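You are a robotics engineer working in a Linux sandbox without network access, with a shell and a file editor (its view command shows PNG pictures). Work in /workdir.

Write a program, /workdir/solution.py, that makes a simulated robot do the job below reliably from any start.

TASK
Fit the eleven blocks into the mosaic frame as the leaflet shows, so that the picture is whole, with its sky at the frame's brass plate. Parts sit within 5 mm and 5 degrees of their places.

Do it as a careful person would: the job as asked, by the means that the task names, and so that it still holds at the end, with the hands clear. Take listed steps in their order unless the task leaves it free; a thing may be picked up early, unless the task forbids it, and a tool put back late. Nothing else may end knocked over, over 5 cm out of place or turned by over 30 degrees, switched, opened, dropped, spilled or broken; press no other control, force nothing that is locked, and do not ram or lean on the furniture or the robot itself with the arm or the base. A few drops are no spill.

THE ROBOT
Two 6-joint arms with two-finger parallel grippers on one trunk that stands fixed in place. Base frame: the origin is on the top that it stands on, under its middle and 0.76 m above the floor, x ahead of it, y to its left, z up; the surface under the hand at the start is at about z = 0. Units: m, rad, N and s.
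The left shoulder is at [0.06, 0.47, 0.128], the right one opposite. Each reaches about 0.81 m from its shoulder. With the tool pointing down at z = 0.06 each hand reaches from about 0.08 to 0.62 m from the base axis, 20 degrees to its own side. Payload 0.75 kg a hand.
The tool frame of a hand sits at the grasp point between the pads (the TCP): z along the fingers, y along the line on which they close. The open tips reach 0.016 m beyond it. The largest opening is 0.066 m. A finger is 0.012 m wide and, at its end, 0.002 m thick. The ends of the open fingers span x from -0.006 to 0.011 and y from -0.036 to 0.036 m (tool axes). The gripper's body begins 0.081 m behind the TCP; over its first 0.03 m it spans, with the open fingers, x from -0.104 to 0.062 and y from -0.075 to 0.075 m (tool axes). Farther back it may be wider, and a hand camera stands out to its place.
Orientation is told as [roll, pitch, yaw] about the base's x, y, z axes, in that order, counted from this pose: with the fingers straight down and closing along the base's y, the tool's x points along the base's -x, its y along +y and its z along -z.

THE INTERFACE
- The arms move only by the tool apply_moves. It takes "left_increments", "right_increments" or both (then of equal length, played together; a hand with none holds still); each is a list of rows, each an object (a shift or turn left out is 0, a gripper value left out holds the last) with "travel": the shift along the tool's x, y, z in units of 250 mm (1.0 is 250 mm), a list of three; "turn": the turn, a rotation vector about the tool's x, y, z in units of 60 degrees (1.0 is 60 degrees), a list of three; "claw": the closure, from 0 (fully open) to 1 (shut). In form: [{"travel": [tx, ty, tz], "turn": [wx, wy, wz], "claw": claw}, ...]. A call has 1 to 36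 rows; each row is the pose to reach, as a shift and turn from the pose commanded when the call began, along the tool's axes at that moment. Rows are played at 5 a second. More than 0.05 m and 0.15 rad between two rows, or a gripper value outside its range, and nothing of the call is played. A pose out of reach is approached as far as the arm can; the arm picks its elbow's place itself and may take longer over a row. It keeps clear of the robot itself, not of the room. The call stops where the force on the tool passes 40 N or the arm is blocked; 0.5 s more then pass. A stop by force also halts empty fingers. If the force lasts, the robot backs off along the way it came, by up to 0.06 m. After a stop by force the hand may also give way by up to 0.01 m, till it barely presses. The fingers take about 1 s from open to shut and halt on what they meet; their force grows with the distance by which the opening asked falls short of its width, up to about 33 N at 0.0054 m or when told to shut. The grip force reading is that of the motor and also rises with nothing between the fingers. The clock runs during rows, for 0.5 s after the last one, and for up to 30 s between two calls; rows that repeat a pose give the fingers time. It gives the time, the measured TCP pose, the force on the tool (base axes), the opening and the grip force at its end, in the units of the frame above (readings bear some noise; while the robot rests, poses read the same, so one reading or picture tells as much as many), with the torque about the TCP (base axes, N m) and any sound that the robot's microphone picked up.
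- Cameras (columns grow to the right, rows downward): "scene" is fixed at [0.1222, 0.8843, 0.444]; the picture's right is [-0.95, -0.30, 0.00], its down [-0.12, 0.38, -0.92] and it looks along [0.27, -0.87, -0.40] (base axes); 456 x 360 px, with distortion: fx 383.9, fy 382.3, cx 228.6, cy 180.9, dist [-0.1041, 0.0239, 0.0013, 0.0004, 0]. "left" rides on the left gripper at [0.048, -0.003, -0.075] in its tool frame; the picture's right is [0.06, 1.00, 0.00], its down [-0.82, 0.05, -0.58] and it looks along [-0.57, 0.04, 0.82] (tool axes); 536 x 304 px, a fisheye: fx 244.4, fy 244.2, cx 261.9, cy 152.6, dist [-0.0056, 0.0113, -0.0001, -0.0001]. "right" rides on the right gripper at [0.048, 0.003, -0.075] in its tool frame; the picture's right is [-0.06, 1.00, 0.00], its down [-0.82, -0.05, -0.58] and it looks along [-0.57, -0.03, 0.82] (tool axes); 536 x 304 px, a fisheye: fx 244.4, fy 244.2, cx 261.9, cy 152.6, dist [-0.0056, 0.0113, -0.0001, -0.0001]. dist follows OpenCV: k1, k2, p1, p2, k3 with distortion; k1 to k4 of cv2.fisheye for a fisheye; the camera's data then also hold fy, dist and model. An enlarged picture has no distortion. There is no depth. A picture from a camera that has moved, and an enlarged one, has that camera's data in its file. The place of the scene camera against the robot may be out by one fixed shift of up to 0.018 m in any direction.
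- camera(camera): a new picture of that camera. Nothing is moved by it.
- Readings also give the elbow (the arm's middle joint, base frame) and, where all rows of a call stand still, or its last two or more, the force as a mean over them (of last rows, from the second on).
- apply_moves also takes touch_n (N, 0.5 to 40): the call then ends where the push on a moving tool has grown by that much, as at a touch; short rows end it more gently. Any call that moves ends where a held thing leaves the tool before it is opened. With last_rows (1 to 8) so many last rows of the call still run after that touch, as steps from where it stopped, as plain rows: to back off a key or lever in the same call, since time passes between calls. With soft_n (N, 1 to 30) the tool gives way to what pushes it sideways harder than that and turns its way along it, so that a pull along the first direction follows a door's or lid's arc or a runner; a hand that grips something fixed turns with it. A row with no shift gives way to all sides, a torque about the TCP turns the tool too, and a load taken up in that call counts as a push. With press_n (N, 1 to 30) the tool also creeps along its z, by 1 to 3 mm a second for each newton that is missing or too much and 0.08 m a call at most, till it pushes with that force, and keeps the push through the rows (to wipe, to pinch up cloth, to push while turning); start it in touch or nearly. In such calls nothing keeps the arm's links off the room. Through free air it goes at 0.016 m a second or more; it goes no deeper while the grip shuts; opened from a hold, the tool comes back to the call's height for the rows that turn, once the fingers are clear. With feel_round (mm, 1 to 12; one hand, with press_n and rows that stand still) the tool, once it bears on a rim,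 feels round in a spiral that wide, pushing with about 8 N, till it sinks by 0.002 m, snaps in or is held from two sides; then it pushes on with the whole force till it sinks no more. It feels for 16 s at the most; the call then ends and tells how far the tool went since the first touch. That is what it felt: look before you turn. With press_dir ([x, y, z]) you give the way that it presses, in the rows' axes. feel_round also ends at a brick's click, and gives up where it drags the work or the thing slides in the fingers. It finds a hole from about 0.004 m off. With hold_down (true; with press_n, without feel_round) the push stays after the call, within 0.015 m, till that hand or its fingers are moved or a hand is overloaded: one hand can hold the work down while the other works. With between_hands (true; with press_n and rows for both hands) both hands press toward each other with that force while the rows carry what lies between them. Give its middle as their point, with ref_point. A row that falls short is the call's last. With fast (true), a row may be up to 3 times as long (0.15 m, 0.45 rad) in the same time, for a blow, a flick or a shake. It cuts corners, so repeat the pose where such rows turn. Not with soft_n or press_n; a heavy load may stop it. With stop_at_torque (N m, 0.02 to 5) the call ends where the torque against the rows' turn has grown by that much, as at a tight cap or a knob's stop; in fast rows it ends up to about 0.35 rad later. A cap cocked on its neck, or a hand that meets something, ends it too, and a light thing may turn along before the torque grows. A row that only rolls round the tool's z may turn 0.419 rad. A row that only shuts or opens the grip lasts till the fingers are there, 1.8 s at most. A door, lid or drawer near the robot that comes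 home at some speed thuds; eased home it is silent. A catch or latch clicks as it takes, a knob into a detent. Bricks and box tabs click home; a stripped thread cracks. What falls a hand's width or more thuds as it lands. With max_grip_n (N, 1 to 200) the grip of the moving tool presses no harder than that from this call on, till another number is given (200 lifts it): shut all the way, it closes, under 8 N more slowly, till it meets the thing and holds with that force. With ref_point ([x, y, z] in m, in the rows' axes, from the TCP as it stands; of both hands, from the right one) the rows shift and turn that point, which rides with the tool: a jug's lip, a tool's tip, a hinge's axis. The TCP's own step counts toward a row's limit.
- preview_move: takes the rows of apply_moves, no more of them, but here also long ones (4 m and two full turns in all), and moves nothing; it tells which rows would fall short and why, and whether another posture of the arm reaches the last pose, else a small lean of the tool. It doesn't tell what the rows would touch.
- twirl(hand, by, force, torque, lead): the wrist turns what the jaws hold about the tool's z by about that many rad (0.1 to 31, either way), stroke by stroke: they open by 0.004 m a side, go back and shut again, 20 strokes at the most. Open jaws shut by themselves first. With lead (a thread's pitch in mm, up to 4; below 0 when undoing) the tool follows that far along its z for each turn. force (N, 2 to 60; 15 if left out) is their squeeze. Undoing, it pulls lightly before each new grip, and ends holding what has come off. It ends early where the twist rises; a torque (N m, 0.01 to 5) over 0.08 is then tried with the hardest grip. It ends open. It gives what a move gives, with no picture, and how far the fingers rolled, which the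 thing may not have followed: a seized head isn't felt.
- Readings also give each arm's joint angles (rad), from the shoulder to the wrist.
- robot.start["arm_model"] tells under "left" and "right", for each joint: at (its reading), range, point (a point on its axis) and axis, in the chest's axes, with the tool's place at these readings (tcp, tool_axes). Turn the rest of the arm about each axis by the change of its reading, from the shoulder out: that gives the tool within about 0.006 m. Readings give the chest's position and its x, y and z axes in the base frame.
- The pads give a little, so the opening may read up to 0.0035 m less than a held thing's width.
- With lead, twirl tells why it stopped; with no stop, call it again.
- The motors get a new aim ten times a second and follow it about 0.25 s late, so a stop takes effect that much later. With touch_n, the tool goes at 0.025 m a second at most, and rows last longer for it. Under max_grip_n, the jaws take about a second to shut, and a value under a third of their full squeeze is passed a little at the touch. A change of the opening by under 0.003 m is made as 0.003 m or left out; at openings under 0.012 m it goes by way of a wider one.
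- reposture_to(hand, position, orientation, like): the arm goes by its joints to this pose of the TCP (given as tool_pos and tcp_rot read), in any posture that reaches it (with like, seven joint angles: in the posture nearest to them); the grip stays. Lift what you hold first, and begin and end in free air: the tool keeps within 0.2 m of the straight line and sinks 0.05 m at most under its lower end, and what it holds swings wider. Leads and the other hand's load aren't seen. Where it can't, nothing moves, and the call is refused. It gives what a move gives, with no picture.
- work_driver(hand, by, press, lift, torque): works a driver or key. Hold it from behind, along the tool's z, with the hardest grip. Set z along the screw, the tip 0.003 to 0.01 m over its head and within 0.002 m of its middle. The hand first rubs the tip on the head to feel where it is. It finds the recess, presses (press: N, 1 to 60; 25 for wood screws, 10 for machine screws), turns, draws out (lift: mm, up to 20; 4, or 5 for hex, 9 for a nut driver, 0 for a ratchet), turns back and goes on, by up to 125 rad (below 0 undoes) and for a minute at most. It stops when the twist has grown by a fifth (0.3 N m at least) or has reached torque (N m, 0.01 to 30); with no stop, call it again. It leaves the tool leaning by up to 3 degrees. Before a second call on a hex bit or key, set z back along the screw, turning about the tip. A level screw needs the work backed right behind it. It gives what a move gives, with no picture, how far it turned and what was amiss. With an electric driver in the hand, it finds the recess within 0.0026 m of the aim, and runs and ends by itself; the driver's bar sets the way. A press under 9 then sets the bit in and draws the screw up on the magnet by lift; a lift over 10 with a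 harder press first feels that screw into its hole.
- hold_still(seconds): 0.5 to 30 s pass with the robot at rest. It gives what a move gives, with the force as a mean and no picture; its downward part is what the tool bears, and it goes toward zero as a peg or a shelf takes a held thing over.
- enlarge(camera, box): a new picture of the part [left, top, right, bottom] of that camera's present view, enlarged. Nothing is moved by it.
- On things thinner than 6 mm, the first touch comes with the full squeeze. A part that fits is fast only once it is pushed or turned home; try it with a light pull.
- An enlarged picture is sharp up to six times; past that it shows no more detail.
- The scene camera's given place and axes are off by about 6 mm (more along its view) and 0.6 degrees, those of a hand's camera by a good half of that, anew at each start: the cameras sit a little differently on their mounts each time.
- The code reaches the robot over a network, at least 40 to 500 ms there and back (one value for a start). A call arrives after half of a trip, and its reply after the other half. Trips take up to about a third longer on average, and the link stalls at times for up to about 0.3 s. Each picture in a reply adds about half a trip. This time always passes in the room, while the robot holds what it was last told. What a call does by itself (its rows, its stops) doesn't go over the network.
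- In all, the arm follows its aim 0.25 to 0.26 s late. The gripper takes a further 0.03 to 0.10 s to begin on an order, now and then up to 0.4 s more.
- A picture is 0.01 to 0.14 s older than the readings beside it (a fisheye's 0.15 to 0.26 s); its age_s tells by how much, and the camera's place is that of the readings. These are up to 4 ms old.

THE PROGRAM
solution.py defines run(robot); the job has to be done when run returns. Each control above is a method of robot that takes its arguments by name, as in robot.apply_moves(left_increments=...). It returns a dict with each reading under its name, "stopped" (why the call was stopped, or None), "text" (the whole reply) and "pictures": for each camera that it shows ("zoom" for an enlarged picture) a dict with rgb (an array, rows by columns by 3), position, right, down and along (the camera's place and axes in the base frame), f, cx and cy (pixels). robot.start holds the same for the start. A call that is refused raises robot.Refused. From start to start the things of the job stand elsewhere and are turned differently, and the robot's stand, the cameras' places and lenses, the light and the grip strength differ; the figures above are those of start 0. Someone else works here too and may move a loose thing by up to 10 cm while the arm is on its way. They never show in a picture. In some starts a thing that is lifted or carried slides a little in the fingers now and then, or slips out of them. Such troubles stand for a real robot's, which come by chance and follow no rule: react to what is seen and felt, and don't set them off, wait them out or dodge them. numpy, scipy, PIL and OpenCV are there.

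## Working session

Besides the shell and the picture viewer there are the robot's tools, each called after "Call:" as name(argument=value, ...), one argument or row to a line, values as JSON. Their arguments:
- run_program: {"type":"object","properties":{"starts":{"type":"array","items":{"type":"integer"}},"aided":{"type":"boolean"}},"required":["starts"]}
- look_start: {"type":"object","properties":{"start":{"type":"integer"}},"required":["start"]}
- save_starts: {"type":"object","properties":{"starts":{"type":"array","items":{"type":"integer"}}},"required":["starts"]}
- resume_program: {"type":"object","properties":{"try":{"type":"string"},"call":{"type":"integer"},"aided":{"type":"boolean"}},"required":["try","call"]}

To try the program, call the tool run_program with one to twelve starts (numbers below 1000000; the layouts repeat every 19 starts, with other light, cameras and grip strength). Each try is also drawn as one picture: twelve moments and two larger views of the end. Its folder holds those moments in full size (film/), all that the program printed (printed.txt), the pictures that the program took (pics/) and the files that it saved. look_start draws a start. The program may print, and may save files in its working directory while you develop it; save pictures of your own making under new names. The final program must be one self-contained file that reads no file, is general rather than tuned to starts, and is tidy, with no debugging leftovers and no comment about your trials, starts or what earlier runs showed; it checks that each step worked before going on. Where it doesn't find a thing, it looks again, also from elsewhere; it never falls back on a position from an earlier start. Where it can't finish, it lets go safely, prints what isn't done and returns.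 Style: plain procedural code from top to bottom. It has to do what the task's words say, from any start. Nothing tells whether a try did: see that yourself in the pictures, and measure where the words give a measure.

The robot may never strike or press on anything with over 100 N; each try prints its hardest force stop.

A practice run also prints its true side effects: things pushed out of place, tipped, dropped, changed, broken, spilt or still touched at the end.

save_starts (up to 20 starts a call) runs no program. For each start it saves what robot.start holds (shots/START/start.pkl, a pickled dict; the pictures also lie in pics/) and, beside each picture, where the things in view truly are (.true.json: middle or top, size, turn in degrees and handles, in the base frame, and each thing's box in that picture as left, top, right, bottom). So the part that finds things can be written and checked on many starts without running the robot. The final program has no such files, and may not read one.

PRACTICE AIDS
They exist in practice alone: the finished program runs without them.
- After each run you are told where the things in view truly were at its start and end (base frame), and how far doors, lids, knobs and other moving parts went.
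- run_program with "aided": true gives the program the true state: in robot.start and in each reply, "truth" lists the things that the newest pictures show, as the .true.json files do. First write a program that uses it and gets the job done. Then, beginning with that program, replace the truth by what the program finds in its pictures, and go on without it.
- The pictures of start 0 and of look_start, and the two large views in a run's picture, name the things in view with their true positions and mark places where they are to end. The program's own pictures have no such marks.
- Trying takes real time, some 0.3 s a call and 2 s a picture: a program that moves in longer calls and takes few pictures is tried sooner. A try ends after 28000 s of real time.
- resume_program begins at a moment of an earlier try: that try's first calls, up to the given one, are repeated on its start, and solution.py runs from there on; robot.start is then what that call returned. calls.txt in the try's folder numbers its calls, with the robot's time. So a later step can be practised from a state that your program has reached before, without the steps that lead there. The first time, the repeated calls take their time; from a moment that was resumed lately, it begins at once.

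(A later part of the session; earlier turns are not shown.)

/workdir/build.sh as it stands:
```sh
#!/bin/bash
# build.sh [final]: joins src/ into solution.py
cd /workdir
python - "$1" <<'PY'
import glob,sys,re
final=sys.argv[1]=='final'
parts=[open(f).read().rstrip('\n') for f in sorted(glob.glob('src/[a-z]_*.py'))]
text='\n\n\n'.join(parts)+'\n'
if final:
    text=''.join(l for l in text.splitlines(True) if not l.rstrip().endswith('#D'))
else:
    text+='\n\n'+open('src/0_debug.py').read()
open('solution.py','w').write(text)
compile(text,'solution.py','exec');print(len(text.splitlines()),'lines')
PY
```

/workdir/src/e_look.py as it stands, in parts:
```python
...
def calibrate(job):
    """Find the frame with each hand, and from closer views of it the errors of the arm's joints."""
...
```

Call:
run_program(
  starts=[299,318,337,356,300,311,317,305],
  aided=true,
)

```text
start 299: the program ran to its end; ended at 205 s after 84 calls; force stops 0; side effects: none; picture: runs/045_start299/film.png
truly, at the start (base frame, m): square mosaic block middle [0.22, -0.425, 0.017], turned 45.0 degrees; short mosaic block middle [0.319, -0.427, 0.019], turned 46.0 degrees; middling mosaic block middle [0.472, -0.379, 0.019], turned -161.0 degrees; corner mosaic block middle [0.273, -0.33, 0.019], turned 33.0 degrees; hook mosaic block middle [0.292, -0.235, 0.019], turned -89.0 degrees; tee mosaic block middle [0.395, 0.129, 0.019], turned 61.0 degrees; notched mosaic block middle [0.305, 0.25, 0.019], turned -171.0 degrees; thick mosaic block middle [0.436, -0.238, 0.019], turned 103.0 degrees; long mosaic block middle [0.314, 0.345, 0.019], turned 166.0 degrees; zigzag mosaic block middle [0.283, 0.136, 0.019], turned -2.0 degrees; boot mosaic block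 middle [0.408, 0.223, 0.019], turned 90.0 degrees; drying box door middle [0.501, -0.276, 0.127], turned to -0.0 degrees (shut 0.0, open 110.0); mosaic frame middle [0.35, -0.05, 0.021], turned -90.0 degrees; mosaic leaflet middle [0.555, 0.13, 0.143], turned -90.0 degrees; mosaic work board middle [0.35, -0.05, 0.008], turned -90.0 degrees; drying box knob middle [0.494, -0.454, 0.08], turned to -35.0 degrees (shut -35.0, open 35.0)
truly, at the end (base frame, m): square mosaic block middle [0.22, -0.425, 0.017], turned 45.0 degrees; short mosaic block middle [0.319, -0.427, 0.019], turned 46.0 degrees; middling mosaic block middle [0.375, -0.35, 0.019], turned -151.0 degrees; corner mosaic block middle [0.273, -0.33, 0.019], turned 33.0 degrees; hook mosaic block middle [0.292, -0.235, 0.019], turned -89.0 degrees; tee mosaic block middle [0.395, 0.129, 0.019], turned 61.0 degrees; notched mosaic block middle [0.305, 0.25, 0.019], turned -171.0 degrees; thick mosaic block middle [0.436, -0.238, 0.019], turned 103.0 degrees; long mosaic block middle [0.314, 0.345, 0.019], turned 166.0 degrees; zigzag mosaic block middle [0.283, 0.136, 0.019], turned -2.0 degrees; boot mosaic block middle [0.408, 0.223, 0.019], turned 90.0 degrees; paint cup middle [0.42, 0.4, 0.03], turned -90.0 degrees; drying box knob middle [0.494, -0.454, 0.08], turned to -35.0 degrees (shut -35.0, open 35.0); drying box door middle [0.501, -0.276, 0.127], turned to -0.0 degrees (shut 0.0, open 110.0); glue bowl middle [0.42, 0.515, 0.021], turned -90.0 degrees; drying box plug middle [0.42, -0.648, 0.16], turned 180.0 degrees
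truly, parts that move: drying box door turns from 0 (shut) to 110 (open) degrees: -0 at the start, -0 to -0 on the way, -0 at the end; drying box knob turns from -35 (shut) to 35 (open) degrees: -35 at the start, -35 to -35 on the way, -35 at the end
54 SETBACK the right arm was stopped: stopped in row 4 (right hand): the held thing left the tool; the commanded pose is now the measured one
Not done: the picture was not seen whole. Blocks not in place: square, short, middling, corner, tee, hook, thick, notched, zigzag, long, boot. Last trouble: the right arm was stopped: stopped in row 4 (right hand): the held thing left the tool; the commanded pose is now the measured one.
84 END  worst 0.0 mm 0.0 deg

start 318: the program ran to its end; ended at 169 s after 73 calls; force stops 0; side effects: none; picture: runs/045_start318/film.png
truly, at the start (base frame, m): square mosaic block middle [0.22, -0.425, 0.017], turned 45.0 degrees; short mosaic block middle [0.319, -0.427, 0.019], turned 46.0 degrees; middling mosaic block middle [0.472, -0.379, 0.019], turned -161.0 degrees; corner mosaic block middle [0.273, -0.33, 0.019], turned 33.0 degrees; hook mosaic block middle [0.292, -0.235, 0.019], turned -89.0 degrees; tee mosaic block middle [0.395, 0.129, 0.019], turned 61.0 degrees; notched mosaic block middle [0.305, 0.25, 0.019], turned -171.0 degrees; thick mosaic block middle [0.436, -0.238, 0.019], turned 103.0 degrees; long mosaic block middle [0.314, 0.345, 0.019], turned 166.0 degrees; zigzag mosaic block middle [0.283, 0.136, 0.019], turned -2.0 degrees; boot mosaic block middle [0.408, 0.223, 0.019], turned 90.0 degrees; mosaic leaflet middle [0.555, 0.13, 0.143], turned -90.0 degrees; mosaic frame middle [0.35, -0.05, 0.021], turned -90.0 degrees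; mosaic work board middle [0.35, -0.05, 0.008], turned -90.0 degrees; drying box door middle [0.501, -0.276, 0.127], turned to -0.0 degrees (shut 0.0, open 110.0); paint cup middle [0.42, 0.4, 0.03], turned -90.0 degrees
truly, at the end (base frame, m): square mosaic block middle [0.22, -0.425, 0.017], turned 45.0 degrees; short mosaic block middle [0.319, -0.427, 0.019], turned 46.0 degrees; middling mosaic block middle [0.379, -0.351, 0.019], turned -150.0 degrees; corner mosaic block middle [0.273, -0.33, 0.019], turned 33.0 degrees; hook mosaic block middle [0.292, -0.235, 0.019], turned -89.0 degrees; tee mosaic block middle [0.395, 0.129, 0.019], turned 61.0 degrees; notched mosaic block middle [0.305, 0.25, 0.019], turned -171.0 degrees; thick mosaic block middle [0.436, -0.238, 0.019], turned 103.0 degrees; long mosaic block middle [0.314, 0.345, 0.019], turned 166.0 degrees; zigzag mosaic block middle [0.283, 0.136, 0.019], turned -2.0 degrees; boot mosaic block middle [0.408, 0.223, 0.019], turned 90.0 degrees; paint cup middle [0.42, 0.4, 0.03], turned -90.0 degrees; drying box knob middle [0.494, -0.454, 0.08], turned to -35.0 degrees (shut -35.0, open 35.0); drying box door middle [0.501, -0.276, 0.127], turned to -0.0 degrees (shut 0.0, open 110.0); glue bowl middle [0.42, 0.515, 0.021], turned -90.0 degrees; drying box plug middle [0.42, -0.648, 0.16], turned 180.0 degrees
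truly, parts that move: drying box door turns from 0 (shut) to 110 (open) degrees: -0 at the start, -0 to -0 on the way, -0 at the end; drying box knob turns from -35 (shut) to 35 (open) degrees: -35 at the start, -35 to -35 on the way, -35 at the end
Not done: the picture was not seen whole. Blocks not in place: square, short, middling, corner, tee, hook, thick, notched, zigzag, long, boot. Last trouble: none.
73 END  worst 0.0 mm 0.0 deg

start 337: the program ran to its end; ended at 259 s after 88 calls; force stops 0; side effects: none; picture: runs/045_start337/film.png
truly, at the start (base frame, m): square mosaic block middle [0.22, -0.425, 0.017], turned 45.0 degrees; short mosaic block middle [0.319, -0.427, 0.019], turned 46.0 degrees; middling mosaic block middle [0.472, -0.379, 0.019], turned -161.0 degrees; corner mosaic block middle [0.273, -0.33, 0.019], turned 33.0 degrees; hook mosaic block middle [0.292, -0.235, 0.019], turned -89.0 degrees; tee mosaic block middle [0.395, 0.129, 0.019], turned 61.0 degrees; notched mosaic block middle [0.305, 0.25, 0.019], turned -171.0 degrees; thick mosaic block middle [0.436, -0.238, 0.019], turned 103.0 degrees; long mosaic block middle [0.314, 0.345, 0.019], turned 166.0 degrees; zigzag mosaic block middle [0.283, 0.136, 0.019], turned -2.0 degrees; boot mosaic block middle [0.408, 0.223, 0.019], turned 90.0 degrees; mosaic frame middle [0.35, -0.05, 0.021], turned -90.0 degrees; mosaic work board middle [0.35, -0.05, 0.008], turned -90.0 degrees; mosaic leaflet middle [0.555, 0.13, 0.143], turned -90.0 degrees; drying box door middle [0.501, -0.276, 0.127], turned to -0.0 degrees (shut 0.0, open 110.0); press screw middle [0.72, 0.119, 0.203], turned to 0.0 degrees (shut 0.0, open 1620.0)
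truly, at the end (base frame, m): square mosaic block middle [0.22, -0.425, 0.017], turned 45.0 degrees; short mosaic block middle [0.319, -0.427, 0.019], turned 46.0 degrees; middling mosaic block middle [0.352, -0.351, 0.019], turned 0.0 degrees; corner mosaic block middle [0.273, -0.33, 0.019], turned 33.0 degrees; hook mosaic block middle [0.292, -0.235, 0.019], turned -89.0 degrees; tee mosaic block middle [0.395, 0.129, 0.019], turned 61.0 degrees; notched mosaic block middle [0.305, 0.25, 0.019], turned -171.0 degrees; thick mosaic block middle [0.436, -0.238, 0.019], turned 103.0 degrees; long mosaic block middle [0.314, 0.345, 0.019], turned 166.0 degrees; zigzag mosaic block middle [0.283, 0.136, 0.019], turned -2.0 degrees; boot mosaic block middle [0.408, 0.223, 0.019], turned 90.0 degrees; paint cup middle [0.42, 0.4, 0.03], turned -90.0 degrees; drying box knob middle [0.494, -0.454, 0.08], turned to -35.0 degrees (shut -35.0, open 35.0); drying box door middle [0.501, -0.276, 0.127], turned to -0.0 degrees (shut 0.0, open 110.0); glue bowl middle [0.42, 0.515, 0.021], turned -90.0 degrees; drying box plug middle [0.42, -0.648, 0.16], turned 180.0 degrees
truly, parts that move: drying box door turns from 0 (shut) to 110 (open) degrees: -0 at the start, -0 to -0 on the way, -0 at the end; press screw turns from 0 (shut) to 1620 (open) degrees: 0 at the start, 0 to 0 on the way, 0 at the end; drying box knob turns from -35 (shut) to 35 (open) degrees: -35 at the start, -35 to -35 on the way, -35 at the end
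52 SETBACK the right arm was stopped: stopped in row 4 (right hand): the held thing left the tool; the commanded pose is now the measured one
Not done: the picture was not seen whole. Blocks not in place: square, short, middling, corner, tee, hook, thick, notched, zigzag, long, boot. Last trouble: the right arm was stopped: stopped in row 4 (right hand): the held thing left the tool; the commanded pose is now the measured one.
88 END  worst 0.0 mm 0.0 deg

start 356: the program ran to its end; ended at 210 s after 82 calls; force stops 0; side effects: none; picture: runs/045_start356/film.png
truly, at the start (base frame, m): square mosaic block middle [0.22, -0.425, 0.017], turned 45.0 degrees; short mosaic block middle [0.319, -0.427, 0.019], turned 46.0 degrees; middling mosaic block middle [0.472, -0.379, 0.019], turned -161.0 degrees; corner mosaic block middle [0.273, -0.33, 0.019], turned 33.0 degrees; hook mosaic block middle [0.292, -0.235, 0.019], turned -89.0 degrees; tee mosaic block middle [0.395, 0.129, 0.019], turned 61.0 degrees; notched mosaic block middle [0.305, 0.25, 0.019], turned -171.0 degrees; thick mosaic block middle [0.436, -0.238, 0.019], turned 103.0 degrees; long mosaic block middle [0.314, 0.345, 0.019], turned 166.0 degrees; zigzag mosaic block middle [0.283, 0.136, 0.019], turned -2.0 degrees; boot mosaic block middle [0.408, 0.223, 0.019], turned 90.0 degrees; drying box door middle [0.501, -0.276, 0.127], turned to -0.0 degrees (shut 0.0, open 110.0); mosaic leaflet middle [0.555, 0.13, 0.143], turned -90.0 degrees; mosaic frame middle [0.35, -0.05, 0.021], turned -90.0 degrees; mosaic work board middle [0.35, -0.05, 0.008], turned -90.0 degrees; drying box knob middle [0.494, -0.454, 0.08], turned to -35.0 degrees (shut -35.0, open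 35.0)
truly, at the end (base frame, m): square mosaic block middle [0.22, -0.425, 0.017], turned 45.0 degrees; short mosaic block middle [0.319, -0.427, 0.019], turned 46.0 degrees; middling mosaic block middle [0.38, -0.35, 0.019], turned -149.0 degrees; corner mosaic block middle [0.273, -0.33, 0.019], turned 33.0 degrees; hook mosaic block middle [0.292, -0.235, 0.019], turned -89.0 degrees; tee mosaic block middle [0.395, 0.129, 0.019], turned 61.0 degrees; notched mosaic block middle [0.305, 0.25, 0.019], turned -171.0 degrees; thick mosaic block middle [0.436, -0.238, 0.019], turned 103.0 degrees; long mosaic block middle [0.314, 0.345, 0.019], turned 166.0 degrees; zigzag mosaic block middle [0.283, 0.136, 0.019], turned -2.0 degrees; boot mosaic block middle [0.408, 0.223, 0.019], turned 90.0 degrees; paint cup middle [0.42, 0.4, 0.03], turned -90.0 degrees; drying box knob middle [0.494, -0.454, 0.08], turned to -35.0 degrees (shut -35.0, open 35.0); drying box door middle [0.501, -0.276, 0.127], turned to -0.0 degrees (shut 0.0, open 110.0); glue bowl middle [0.42, 0.515, 0.021], turned -90.0 degrees; drying box plug middle [0.42, -0.648, 0.16], turned 180.0 degrees
truly, parts that move: drying box door turns from 0 (shut) to 110 (open) degrees: -0 at the start, -0 to -0 on the way, -0 at the end; drying box knob turns from -35 (shut) to 35 (open) degrees: -35 at the start, -35 to -35 on the way, -35 at the end
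47 SETBACK the middling block lies differently than was thought
Not done: the picture was not seen whole. Blocks not in place: square, short, middling, corner, tee, hook, thick, notched, zigzag, long, boot. Last trouble: the middling block lies differently than was thought.
82 END  worst 0.0 mm 0.0 deg

start 300: the program ran to its end; ended at 145 s after 62 calls; force stops 0; side effects: none; picture: runs/045_start300/film.png
truly, at the start (base frame, m): square mosaic block middle [0.242, -0.541, 0.01], turned 180.0 degrees; short mosaic block middle [0.467, -0.431, 0.019], turned -88.0 degrees; middling mosaic block middle [0.408, -0.37, 0.019], turned 92.0 degrees; corner mosaic block middle [0.246, -0.396, 0.019], turned -112.0 degrees; hook mosaic block middle [0.292, -0.285, 0.019], turned -89.0 degrees; tee mosaic block middle [0.408, 0.085, 0.019], turned 89.0 degrees; notched mosaic block middle [0.292, 0.173, 0.019], turned -88.0 degrees; thick mosaic block middle [0.408, -0.285, 0.019], turned 91.0 degrees; long mosaic block middle [0.296, 0.272, 0.019], turned 81.0 degrees; zigzag mosaic block middle [0.271, 0.07, 0.019], turned 118.0 degrees; boot mosaic block middle [0.408, 0.173, 0.019], turned 90.0 degrees; mosaic frame middle [0.35, -0.1, 0.021], turned -90.0 degrees; mosaic work board middle [0.35, -0.1, 0.008], turned -90.0 degrees; mosaic leaflet middle [0.555, 0.08, 0.143], turned -90.0 degrees; drying box door middle [0.501, -0.326, 0.127], turned to -0.0 degrees (shut 0.0, open 110.0); paint cup middle [0.42, 0.35, 0.03], turned -90.0 degrees
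truly, at the end (base frame, m): square mosaic block middle [0.242, -0.541, 0.01], turned 180.0 degrees; short mosaic block middle [0.323, -0.4, 0.019], turned 0.0 degrees; middling mosaic block middle [0.408, -0.37, 0.019], turned 92.0 degrees; corner mosaic block middle [0.246, -0.396, 0.019], turned -112.0 degrees; hook mosaic block middle [0.292, -0.285, 0.019], turned -89.0 degrees; tee mosaic block middle [0.408, 0.085, 0.019], turned 89.0 degrees; notched mosaic block middle [0.292, 0.173, 0.019], turned -88.0 degrees; thick mosaic block middle [0.408, -0.285, 0.019], turned 91.0 degrees; long mosaic block middle [0.296, 0.272, 0.019], turned 81.0 degrees; zigzag mosaic block middle [0.271, 0.07, 0.019], turned 118.0 degrees; boot mosaic block middle [0.408, 0.173, 0.019], turned 90.0 degrees; drying box door middle [0.501, -0.326, 0.127], turned to -0.0 degrees (shut 0.0, open 110.0); paint cup middle [0.42, 0.35, 0.03], turned -90.0 degrees; glue bowl middle [0.42, 0.465, 0.021], turned -90.0 degrees; drying box knob middle [0.494, -0.504, 0.08], turned to -35.0 degrees (shut -35.0, open 35.0); bead jar lid middle [0.57, 0.36, 0.087], turned -90.0 degrees
truly, parts that move: drying box door turns from 0 (shut) to 110 (open) degrees: -0 at the start, -0 to -0 on the way, -0 at the end; drying box knob turns from -35 (shut) to 35 (open) degrees: -35 at the start, -35 to -35 on the way, -35 at the end
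Not done: the picture was not seen whole. Blocks not in place: square, short, middling, corner, tee, hook, thick, notched, zigzag, long, boot. Last trouble: none.
62 END  worst 0.0 mm 0.0 deg

start 311: the program ran to its end; ended at 170 s after 67 calls; force stops 0; side effects: none; picture: runs/045_start311/film.png
truly, at the start (base frame, m): square mosaic block middle [0.266, -0.366, 0.019], turned -178.0 degrees; short mosaic block middle [0.398, -0.416, 0.015], turned 60.0 degrees; middling mosaic block middle [0.467, -0.276, 0.019], turned 178.0 degrees; corner mosaic block middle [0.247, -0.271, 0.019], turned -157.0 degrees; hook mosaic block middle [0.292, -0.185, 0.019], turned -89.0 degrees; tee mosaic block middle [0.425, 0.177, 0.019], turned -170.0 degrees; notched mosaic block middle [0.292, 0.273, 0.019], turned -88.0 degrees; thick mosaic block middle [0.408, -0.185, 0.019], turned 91.0 degrees; long mosaic block middle [0.324, 0.418, 0.017], turned 83.0 degrees; zigzag mosaic block middle [0.292, 0.185, 0.019], turned -92.0 degrees; boot mosaic block middle [0.417, 0.353, 0.019], turned 72.0 degrees; mosaic leaflet middle [0.555, 0.18, 0.143], turned -90.0 degrees; drying box door middle [0.501, -0.226, 0.127], turned to 0.0 degrees (shut 0.0, open 110.0); mosaic frame middle [0.35, 0.0, 0.021], turned -90.0 degrees; mosaic work board middle [0.35, 0.0, 0.008], turned -90.0 degrees; paint cup middle [0.42, 0.45, 0.03], turned -90.0 degrees
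truly, at the end (base frame, m): square mosaic block middle [0.266, -0.366, 0.019], turned -178.0 degrees; short mosaic block middle [0.398, -0.416, 0.015], turned 60.0 degrees; middling mosaic block middle [0.38, -0.296, 0.019], turned -120.0 degrees; corner mosaic block middle [0.247, -0.271, 0.019], turned -157.0 degrees; hook mosaic block middle [0.292, -0.185, 0.019], turned -89.0 degrees; tee mosaic block middle [0.425, 0.177, 0.019], turned -170.0 degrees; notched mosaic block middle [0.292, 0.273, 0.019], turned -88.0 degrees; thick mosaic block middle [0.408, -0.185, 0.019], turned 91.0 degrees; long mosaic block middle [0.324, 0.418, 0.017], turned 83.0 degrees; zigzag mosaic block middle [0.292, 0.185, 0.019], turned -92.0 degrees; boot mosaic block middle [0.417, 0.353, 0.019], turned 72.0 degrees; paint cup middle [0.42, 0.45, 0.03], turned -90.0 degrees; drying box plug middle [0.42, -0.598, 0.16], turned -180.0 degrees; drying box knob middle [0.494, -0.404, 0.08], turned to -35.0 degrees (shut -35.0, open 35.0); drying box door middle [0.501, -0.226, 0.127], turned to -0.0 degrees (shut 0.0, open 110.0); glue bowl middle [0.42, 0.565, 0.021], turned -90.0 degrees
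truly, parts that move: drying box door turns from 0 (shut) to 110 (open) degrees: 0 at the start, 0 to 0 on the way, -0 at the end; drying box knob turns from -35 (shut) to 35 (open) degrees: -35 at the start, -35 to -35 on the way, -35 at the end
Not done: the picture was not seen whole. Blocks not in place: square, short, middling, corner, tee, hook, thick, notched, zigzag, long, boot. Last trouble: none.
67 END  worst 0.0 mm 0.0 deg

start 317: the program ran to its end; ended at 209 s after 79 calls; force stops 0; side effects: none; picture: runs/045_start317/film.png
truly, at the start (base frame, m): square mosaic block middle [0.28, -0.377, 0.019], turned -123.0 degrees; short mosaic block middle [0.397, -0.41, 0.017], turned 5.0 degrees; middling mosaic block middle [0.438, -0.276, 0.019], turned 4.0 degrees; corner mosaic block middle [0.135, -0.291, 0.01], turned 151.0 degrees; hook mosaic block middle [0.311, -0.205, 0.019], turned -158.0 degrees; tee mosaic block middle [0.396, 0.185, 0.019], turned -82.0 degrees; notched mosaic block middle [0.292, 0.273, 0.019], turned -88.0 degrees; thick mosaic block middle [0.408, -0.185, 0.019], turned 91.0 degrees; long mosaic block middle [0.327, 0.364, 0.019], turned -151.0 degrees; zigzag mosaic block middle [0.292, 0.185, 0.019], turned -92.0 degrees; boot mosaic block middle [0.408, 0.273, 0.019], turned 90.0 degrees; drying box door middle [0.501, -0.226, 0.127], turned to 0.0 degrees (shut 0.0, open 110.0); mosaic frame middle [0.35, 0.0, 0.021], turned -90.0 degrees; mosaic work board middle [0.35, 0.0, 0.008], turned -90.0 degrees; mosaic leaflet middle [0.555, 0.18, 0.143], turned -90.0 degrees; drying box knob middle [0.494, -0.404, 0.08], turned to -35.0 degrees (shut -35.0, open 35.0)
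truly, at the end (base frame, m): square mosaic block middle [0.28, -0.377, 0.019], turned -123.0 degrees; short mosaic block middle [0.397, -0.41, 0.017], turned 5.0 degrees; middling mosaic block middle [0.349, -0.301, 0.019], turned -30.0 degrees; corner mosaic block middle [0.135, -0.291, 0.01], turned 151.0 degrees; hook mosaic block middle [0.289, -0.276, 0.019], turned -157.0 degrees; tee mosaic block middle [0.396, 0.185, 0.019], turned -82.0 degrees; notched mosaic block middle [0.292, 0.273, 0.019], turned -88.0 degrees; thick mosaic block middle [0.408, -0.185, 0.019], turned 91.0 degrees; long mosaic block middle [0.327, 0.364, 0.019], turned -151.0 degrees; zigzag mosaic block middle [0.292, 0.185, 0.019], turned -92.0 degrees; boot mosaic block middle [0.408, 0.273, 0.019], turned 90.0 degrees; paint cup middle [0.42, 0.45, 0.03], turned -90.0 degrees; drying box plug middle [0.42, -0.598, 0.16], turned 180.0 degrees; drying box knob middle [0.494, -0.404, 0.08], turned to -35.0 degrees (shut -35.0, open 35.0); drying box door middle [0.501, -0.226, 0.127], turned to 0.0 degrees (shut 0.0, open 110.0); glue bowl middle [0.42, 0.565, 0.021], turned -90.0 degrees
truly, parts that move: drying box door turns from 0 (shut) to 110 (open) degrees: 0 at the start, 0 to 0 on the way, 0 at the end; drying box knob turns from -35 (shut) to 35 (open) degrees: -35 at the start, -35 to -35 on the way, -35 at the end
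Not done: the picture was not seen whole. Blocks not in place: square, short, middling, corner, tee, hook, thick, notched, zigzag, long, boot. Last trouble: none.
79 END  worst 0.0 mm 0.0 deg

start 305: the program ran to its end; ended at 190 s after 84 calls; force stops 0; side effects: none; picture: runs/045_start305/film.png
truly, at the start (base frame, m): square mosaic block middle [0.279, -0.428, 0.015], turned 165.0 degrees; short mosaic block middle [0.365, -0.362, 0.019], turned -102.0 degrees; middling mosaic block middle [0.479, -0.317, 0.015], turned 0.0 degrees; corner mosaic block middle [0.267, -0.269, 0.019], turned -126.0 degrees; hook mosaic block middle [0.292, -0.185, 0.019], turned -89.0 degrees; tee mosaic block middle [0.419, 0.17, 0.019], turned 95.0 degrees; notched mosaic block middle [0.275, 0.28, 0.019], turned -67.0 degrees; thick mosaic block middle [0.431, -0.208, 0.019], turned 72.0 degrees; long mosaic block middle [0.269, 0.395, 0.019], turned 45.0 degrees; zigzag mosaic block middle [0.275, 0.176, 0.019], turned -65.0 degrees; boot mosaic block middle [0.408, 0.273, 0.019], turned 90.0 degrees; drying box door middle [0.501, -0.226, 0.127], turned to -0.0 degrees (shut 0.0, open 110.0); mosaic frame middle [0.35, 0.0, 0.021], turned -90.0 degrees; mosaic work board middle [0.35, 0.0, 0.008], turned -90.0 degrees; mosaic leaflet middle [0.555, 0.18, 0.143], turned -90.0 degrees; drying box knob middle [0.494, -0.404, 0.08], turned to -35.0 degrees (shut -35.0, open 35.0)
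truly, at the end (base frame, m): square mosaic block middle [0.279, -0.428, 0.015], turned 165.0 degrees; short mosaic block middle [0.365, -0.362, 0.019], turned -102.0 degrees; middling mosaic block middle [0.415, -0.297, 0.019], turned 95.0 degrees; corner mosaic block middle [0.267, -0.269, 0.019], turned -126.0 degrees; hook mosaic block middle [0.292, -0.185, 0.019], turned -89.0 degrees; tee mosaic block middle [0.419, 0.17, 0.019], turned 95.0 degrees; notched mosaic block middle [0.275, 0.28, 0.019], turned -67.0 degrees; thick mosaic block middle [0.431, -0.208, 0.019], turned 72.0 degrees; long mosaic block middle [0.269, 0.395, 0.019], turned 45.0 degrees; zigzag mosaic block middle [0.275, 0.176, 0.019], turned -65.0 degrees; boot mosaic block middle [0.408, 0.273, 0.019], turned 90.0 degrees; paint cup middle [0.42, 0.45, 0.03], turned -90.0 degrees; drying box plug middle [0.42, -0.598, 0.16], turned 180.0 degrees; drying box knob middle [0.494, -0.404, 0.08], turned to -35.0 degrees (shut -35.0, open 35.0); drying box door middle [0.501, -0.226, 0.127], turned to 0.0 degrees (shut 0.0, open 110.0); glue bowl middle [0.42, 0.565, 0.021], turned -90.0 degrees
truly, parts that move: drying box door turns from 0 (shut) to 110 (open) degrees: -0 at the start, -0 to 0.1 on the way, 0 at the end; drying box knob turns from -35 (shut) to 35 (open) degrees: -35 at the start, -35 to -35 on the way, -35 at the end
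60 SETBACK no clear way for the right arm
Not done: the picture was not seen whole. Blocks not in place: square, short, middling, corner, tee, hook, thick, notched, zigzag, long, boot. Last trouble: no clear way for the right arm.
84 END  worst 0.0 mm 0.0 deg
```

```bash
cd /workdir; for s in 299 337 356 305; do echo == $s; grep  "plan\|stroke\|SETBACK\|soft\|drawn\|sight m\|at grip\|width\|load\|mount" runs/045_start$s/say.txt | cut -c1-220 | head -22; done
```

```text
== 299
4 7s mount left 0.95 [-1.0 -4.9 1.0 -1.7 -1.1 2.0]
17 37s mount right 0.94 [1.5 1.2 1.6 0.2 -0.1 -1.4]
40 104s   sight m 0.78 moved [5.5 3.4 -7.0 -22.1 15.6 -3.9] off [3.5 -0.5 1.3] yaw 0.2 tilt 3.0/5
40 104s plan m right cost 4.01 at [-2.7 -15.0 -6.6] width 0.027 yaw -75 pitch 40 closing [ 0.92  0.33 -0.21] open [43.2] draw 0.04 room [-5.2 0.5] stage [30.0 -300.0 29.0 -0.0 -0.0 -2618.0]
43 129s   sight m 0.67 moved [0.6 0.5 -1.4 -19.0 -48.6 -19.0] off [4.6 -0.2 -0.1] yaw -0.9 tilt 0.1/5
45 132s   sight m 0.72 moved [-0.1 0.2 0.6 21.2 59.6 22.3] off [3.9 0.2 0.5] yaw 0.4 tilt 3.7/5
51 138s   at grip [-0.3 -0.2 -0.0 6.3 -14.2 10.1]
52 140s   soft 0.0341 [11.0 4.5 0.2] yaw 18.8 tilt 11.4/2
54 142s SETBACK the right arm was stopped: stopped in row 4 (right hand): the held thing left the tool; the commanded pose is now the measured one
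60 153s   sight m 0.79 moved [-20.4 -3.5 1.0 -14.5 -64.1 135.9] off [3.2 -0.5 1.5] yaw 0.2 tilt 0.1/0
60 153s plan m right cost 2.7 at [-0.1 -0.0 -7.7] width 0.027 yaw 83 pitch -38 closing [-0.95  0.    0.31] open [36.9] draw 0.04 room [10.1 3.0] stage [30.0 -300.0 29.0 -0.0 -0.0 -2618.0]
62 178s   sight m 0.83 moved [1.0 2.3 1.9 -1.2 1.7 -2.9] off [4.2 1.8 3.4] yaw -0.0 tilt 0.0/0
64 180s   sight m 0.84 moved [1.8 -1.0 -1.9 -4.9 -2.5 -2.6] off [6.0 0.8 1.6] yaw -0.2 tilt 0.3/0
67 183s   at grip [-0.4 0.3 0.0 6.1 4.1 -4.4]
68 185s   soft 0.0295 [5.8 0.7 1.0] yaw 0.6 tilt 17.9/1
71 188s   drawn 0.0276 [5.9 0.0 3.7] yaw 0.9 tilt 17.9/10
74 191s    load m 0.73 width 0.0264 slid [2.2 0.2 2.3 43.3 -1.5 -23.3] off [5.0 0.1 1.1] yaw 0.2 tilt 15.2/14
76 193s    load m 0.74 width 0.0264 slid [-0.5 0.0 0.8 3.5 -3.1 -1.3] off [5.4 -0.4 1.1] yaw -0.3 tilt 0.3/1
83 201s   sight m 0.85 moved [-0.7 0.7 2.2 2.1 -9.2 -5.9] off [4.4 1.1 2.1] yaw 0.3 tilt 0.0/0
== 337
4 8s mount left 0.93 [2.2 4.1 -2.5 -2.2 0.5 2.8]
17 43s mount right 0.96 [4.1 0.3 0.3 1.2 -0.5 -2.5]
40 119s   sight m 0.79 moved [2.0 0.3 -0.6 20.7 58.4 33.6] off [-1.1 -0.6 -0.4] yaw 0.0 tilt 3.6/5
40 119s plan m right cost 3.41 at [-3.3 -9.4 -5.2] width 0.027 yaw -52 pitch 41 closing [0.8  0.58 0.1 ] open [55.3] draw 0.04 room [0.1 2.6] stage [0.0 -300.0 29.0 0.0 0.0 0.0]
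43 146s   sight m 0.7 moved [3.7 1.2 0.9 -8.3 19.9 -2.9] off [2.4 0.5 0.5] yaw -0.2 tilt 4.6/5
45 150s   sight m 0.69 moved [0.2 0.2 -0.6 -3.9 5.8 -5.4] off [2.6 0.7 -0.1] yaw -0.5 tilt 4.9/5
49 157s   at grip [-0.2 0.2 -0.0 1.1 -6.7 -5.6]
50 159s   soft 0.0487 [7.3 4.2 -1.2] yaw 37.1 tilt 10.3/4
52 162s SETBACK the right arm was stopped: stopped in row 4 (right hand): the held thing left the tool; the commanded pose is now the measured one
53 164s SETBACK the right arm was stopped: stopped in row 4 (right hand): the held thing left the tool; the commanded pose is now the measured one
59 178s   sight m 0.83 moved [-10.5 -4.5 -0.5 1.9 -87.1 214.7] off [-2.0 -0.9 -0.7] yaw -0.2 tilt 0.1/0
59 178s plan m right cost 3.01 at [-0.0 -21.0 -5.0] width 0.027 yaw -93 pitch 40 closing [ 0.99 -0.   -0.16] open [34.5] draw 0.04 room [4.5 3.0] stage [0.0 -300.0 29.0 0.0 0.0 0.0]
62 209s   sight m 0.81 moved [3.3 1.2 2.7 -0.2 1.3 -1.2] off [1.2 0.3 2.1] yaw -0.2 tilt 0.1/0
64 212s   sight m 0.75 moved [0.4 -0.1 -0.9 -0.2 0.2 1.2] off [1.6 0.2 1.2] yaw -0.2 tilt 0.1/0
69 219s   at grip [0.3 0.4 0.6 0.7 3.9 -6.1]
70 221s   soft 0.0276 [1.4 0.4 0.3] yaw 1.5 tilt 8.7/0
73 225s   drawn 0.0274 [2.7 1.3 1.1] yaw 1.1 tilt 8.8/2
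76 230s    load m 0.88 width 0.0264 slid [-0.1 0.0 1.0 -27.0 -4.5 -17.3] off [2.5 0.0 0.9] yaw -0.3 tilt 7.4/6
79 241s    load m 0.72 width 0.0262 slid [-0.2 -0.1 0.3 -9.1 -2.4 -6.0] off [-1.7 2.2 0.5] yaw 0.3 tilt 0.8/2
86 252s   sight m 0.76 moved [-0.1 2.1 0.2 7.7 2.7 -3.1] off [-1.8 1.7 0.3] yaw 0.0 tilt 0.1/0
== 356
4 7s mount left 0.95 [-2.1 4.9 -0.3 0.1 -0.0 -1.3]
17 36s mount right 0.95 [0.9 -0.1 3.8 -2.5 -0.4 3.3]
42 113s   sight m 0.72 moved [5.4 0.8 -6.7 -4.0 7.0 9.8] off [-0.3 -0.1 0.9] yaw 0.6 tilt 3.0/5
42 113s plan m right cost 3.49 at [-2.6 -14.9 -5.6] width 0.027 yaw -73 pitch 40 closing [ 0.93  0.34 -0.16] open [42.8] draw 0.04 room [-3.7 3.0] stage [30.0 -300.0 29.0 -0.0 -0.0 -2618.0]
45 138s   sight m 0.6 moved [3.6 0.7 0.2 -31.7 -41.1 -26.2] off [3.8 0.3 1.0] yaw -0.9 tilt 0.0/5
47 140s   sight m 0.59 moved [-0.1 0.1 1.3 59.8 101.9 26.5] off [2.7 1.0 2.4] yaw 0.6 tilt 6.8/5
47 140s SETBACK the middling block lies differently than was thought
52 152s   sight m 0.73 moved [-3.4 -0.3 -1.5 -31.6 -62.2 -4.8] off [-0.1 0.4 0.8] yaw 0.4 tilt 2.8/5
52 152s plan m right cost 3.55 at [-2.2 -14.5 -8.2] width 0.027 yaw -85 pitch 39 closing [ 0.93  0.2  -0.31] open [40.7] draw 0.04 room [-0.7 3.0] stage [30.0 -300.0 29.0 -0.0 -0.0 -2618.0]
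55 176s   sight m 0.7 moved [2.6 0.6 1.9 -7.6 16.3 -2.4] off [2.4 0.9 2.8] yaw 0.2 tilt 3.5/5
57 179s   sight m 0.61 moved [0.8 -0.4 -1.1 0.7 -1.4 1.5] off [3.2 0.5 1.7] yaw 0.3 tilt 3.4/5
61 184s   at grip [-0.2 0.7 -0.8 -2.3 3.8 -2.6]
62 185s   soft 0.0325 [6.2 2.1 0.9] yaw 13.3 tilt 15.5/0
65 188s   drawn 0.027 [2.9 0.6 1.4] yaw 1.6 tilt 15.7/13
68 191s    load m 0.77 width 0.0264 slid [0.5 0.3 -1.0 -13.1 8.6 14.4] off [2.2 0.3 2.3] yaw 0.3 tilt 15.8/13
70 193s    load m 0.81 width 0.0264 slid [-0.1 -0.1 0.4 -7.9 7.5 -0.7] off [2.2 0.5 1.5] yaw -0.3 tilt 0.2/2
80 203s   sight m 0.81 moved [1.6 -0.3 0.9 10.2 -0.2 20.9] off [2.0 0.6 0.9] yaw -0.2 tilt 0.0/0
== 305
4 7s mount left 0.96 [2.2 3.1 0.6 1.0 0.5 -2.6]
17 36s mount right 0.96 [-4.2 -4.8 6.6 -1.4 -0.3 2.7]
47 116s plan m right cost 5.22 at [-5.0 13.9 -10.0] width 0.02 yaw 76 pitch 0 closing [-0.24  0.06 -0.97] open [28.0] draw 0 room [10.1 -2.6] stage [-180.0 -120.0 20.0 0.0 0.0 2094.4]
49 124s   sight m 0.69 moved [4.2 2.1 -0.3 0.1 -0.6 -3.3] off [0.5 -1.0 0.2] yaw -0.2 tilt 32.2/33
51 128s   sight m 0.68 moved [0.6 0.5 -0.2 -0.0 0.2 -0.4] off [1.1 -0.5 0.1] yaw -0.2 tilt 32.2/33
58 136s   at grip [1.1 2.8 4.0 9.4 -16.1 2.6]
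60 138s SETBACK no clear way for the right arm
78 174s   drawn [-3.5 9.3 8.6] yaw -3.9 tilt 45.5/0
```

```bash
cd /workdir
./build.sh; python -c "print([(s,s%19) for s in range(380,392)])"
```

```text
2181 lines
[(380, 0), (381, 1), (382, 2), (383, 3), (384, 4), (385, 5), (386, 6), (387, 7), (388, 8), (389, 9), (390, 10), (391, 11)]
```

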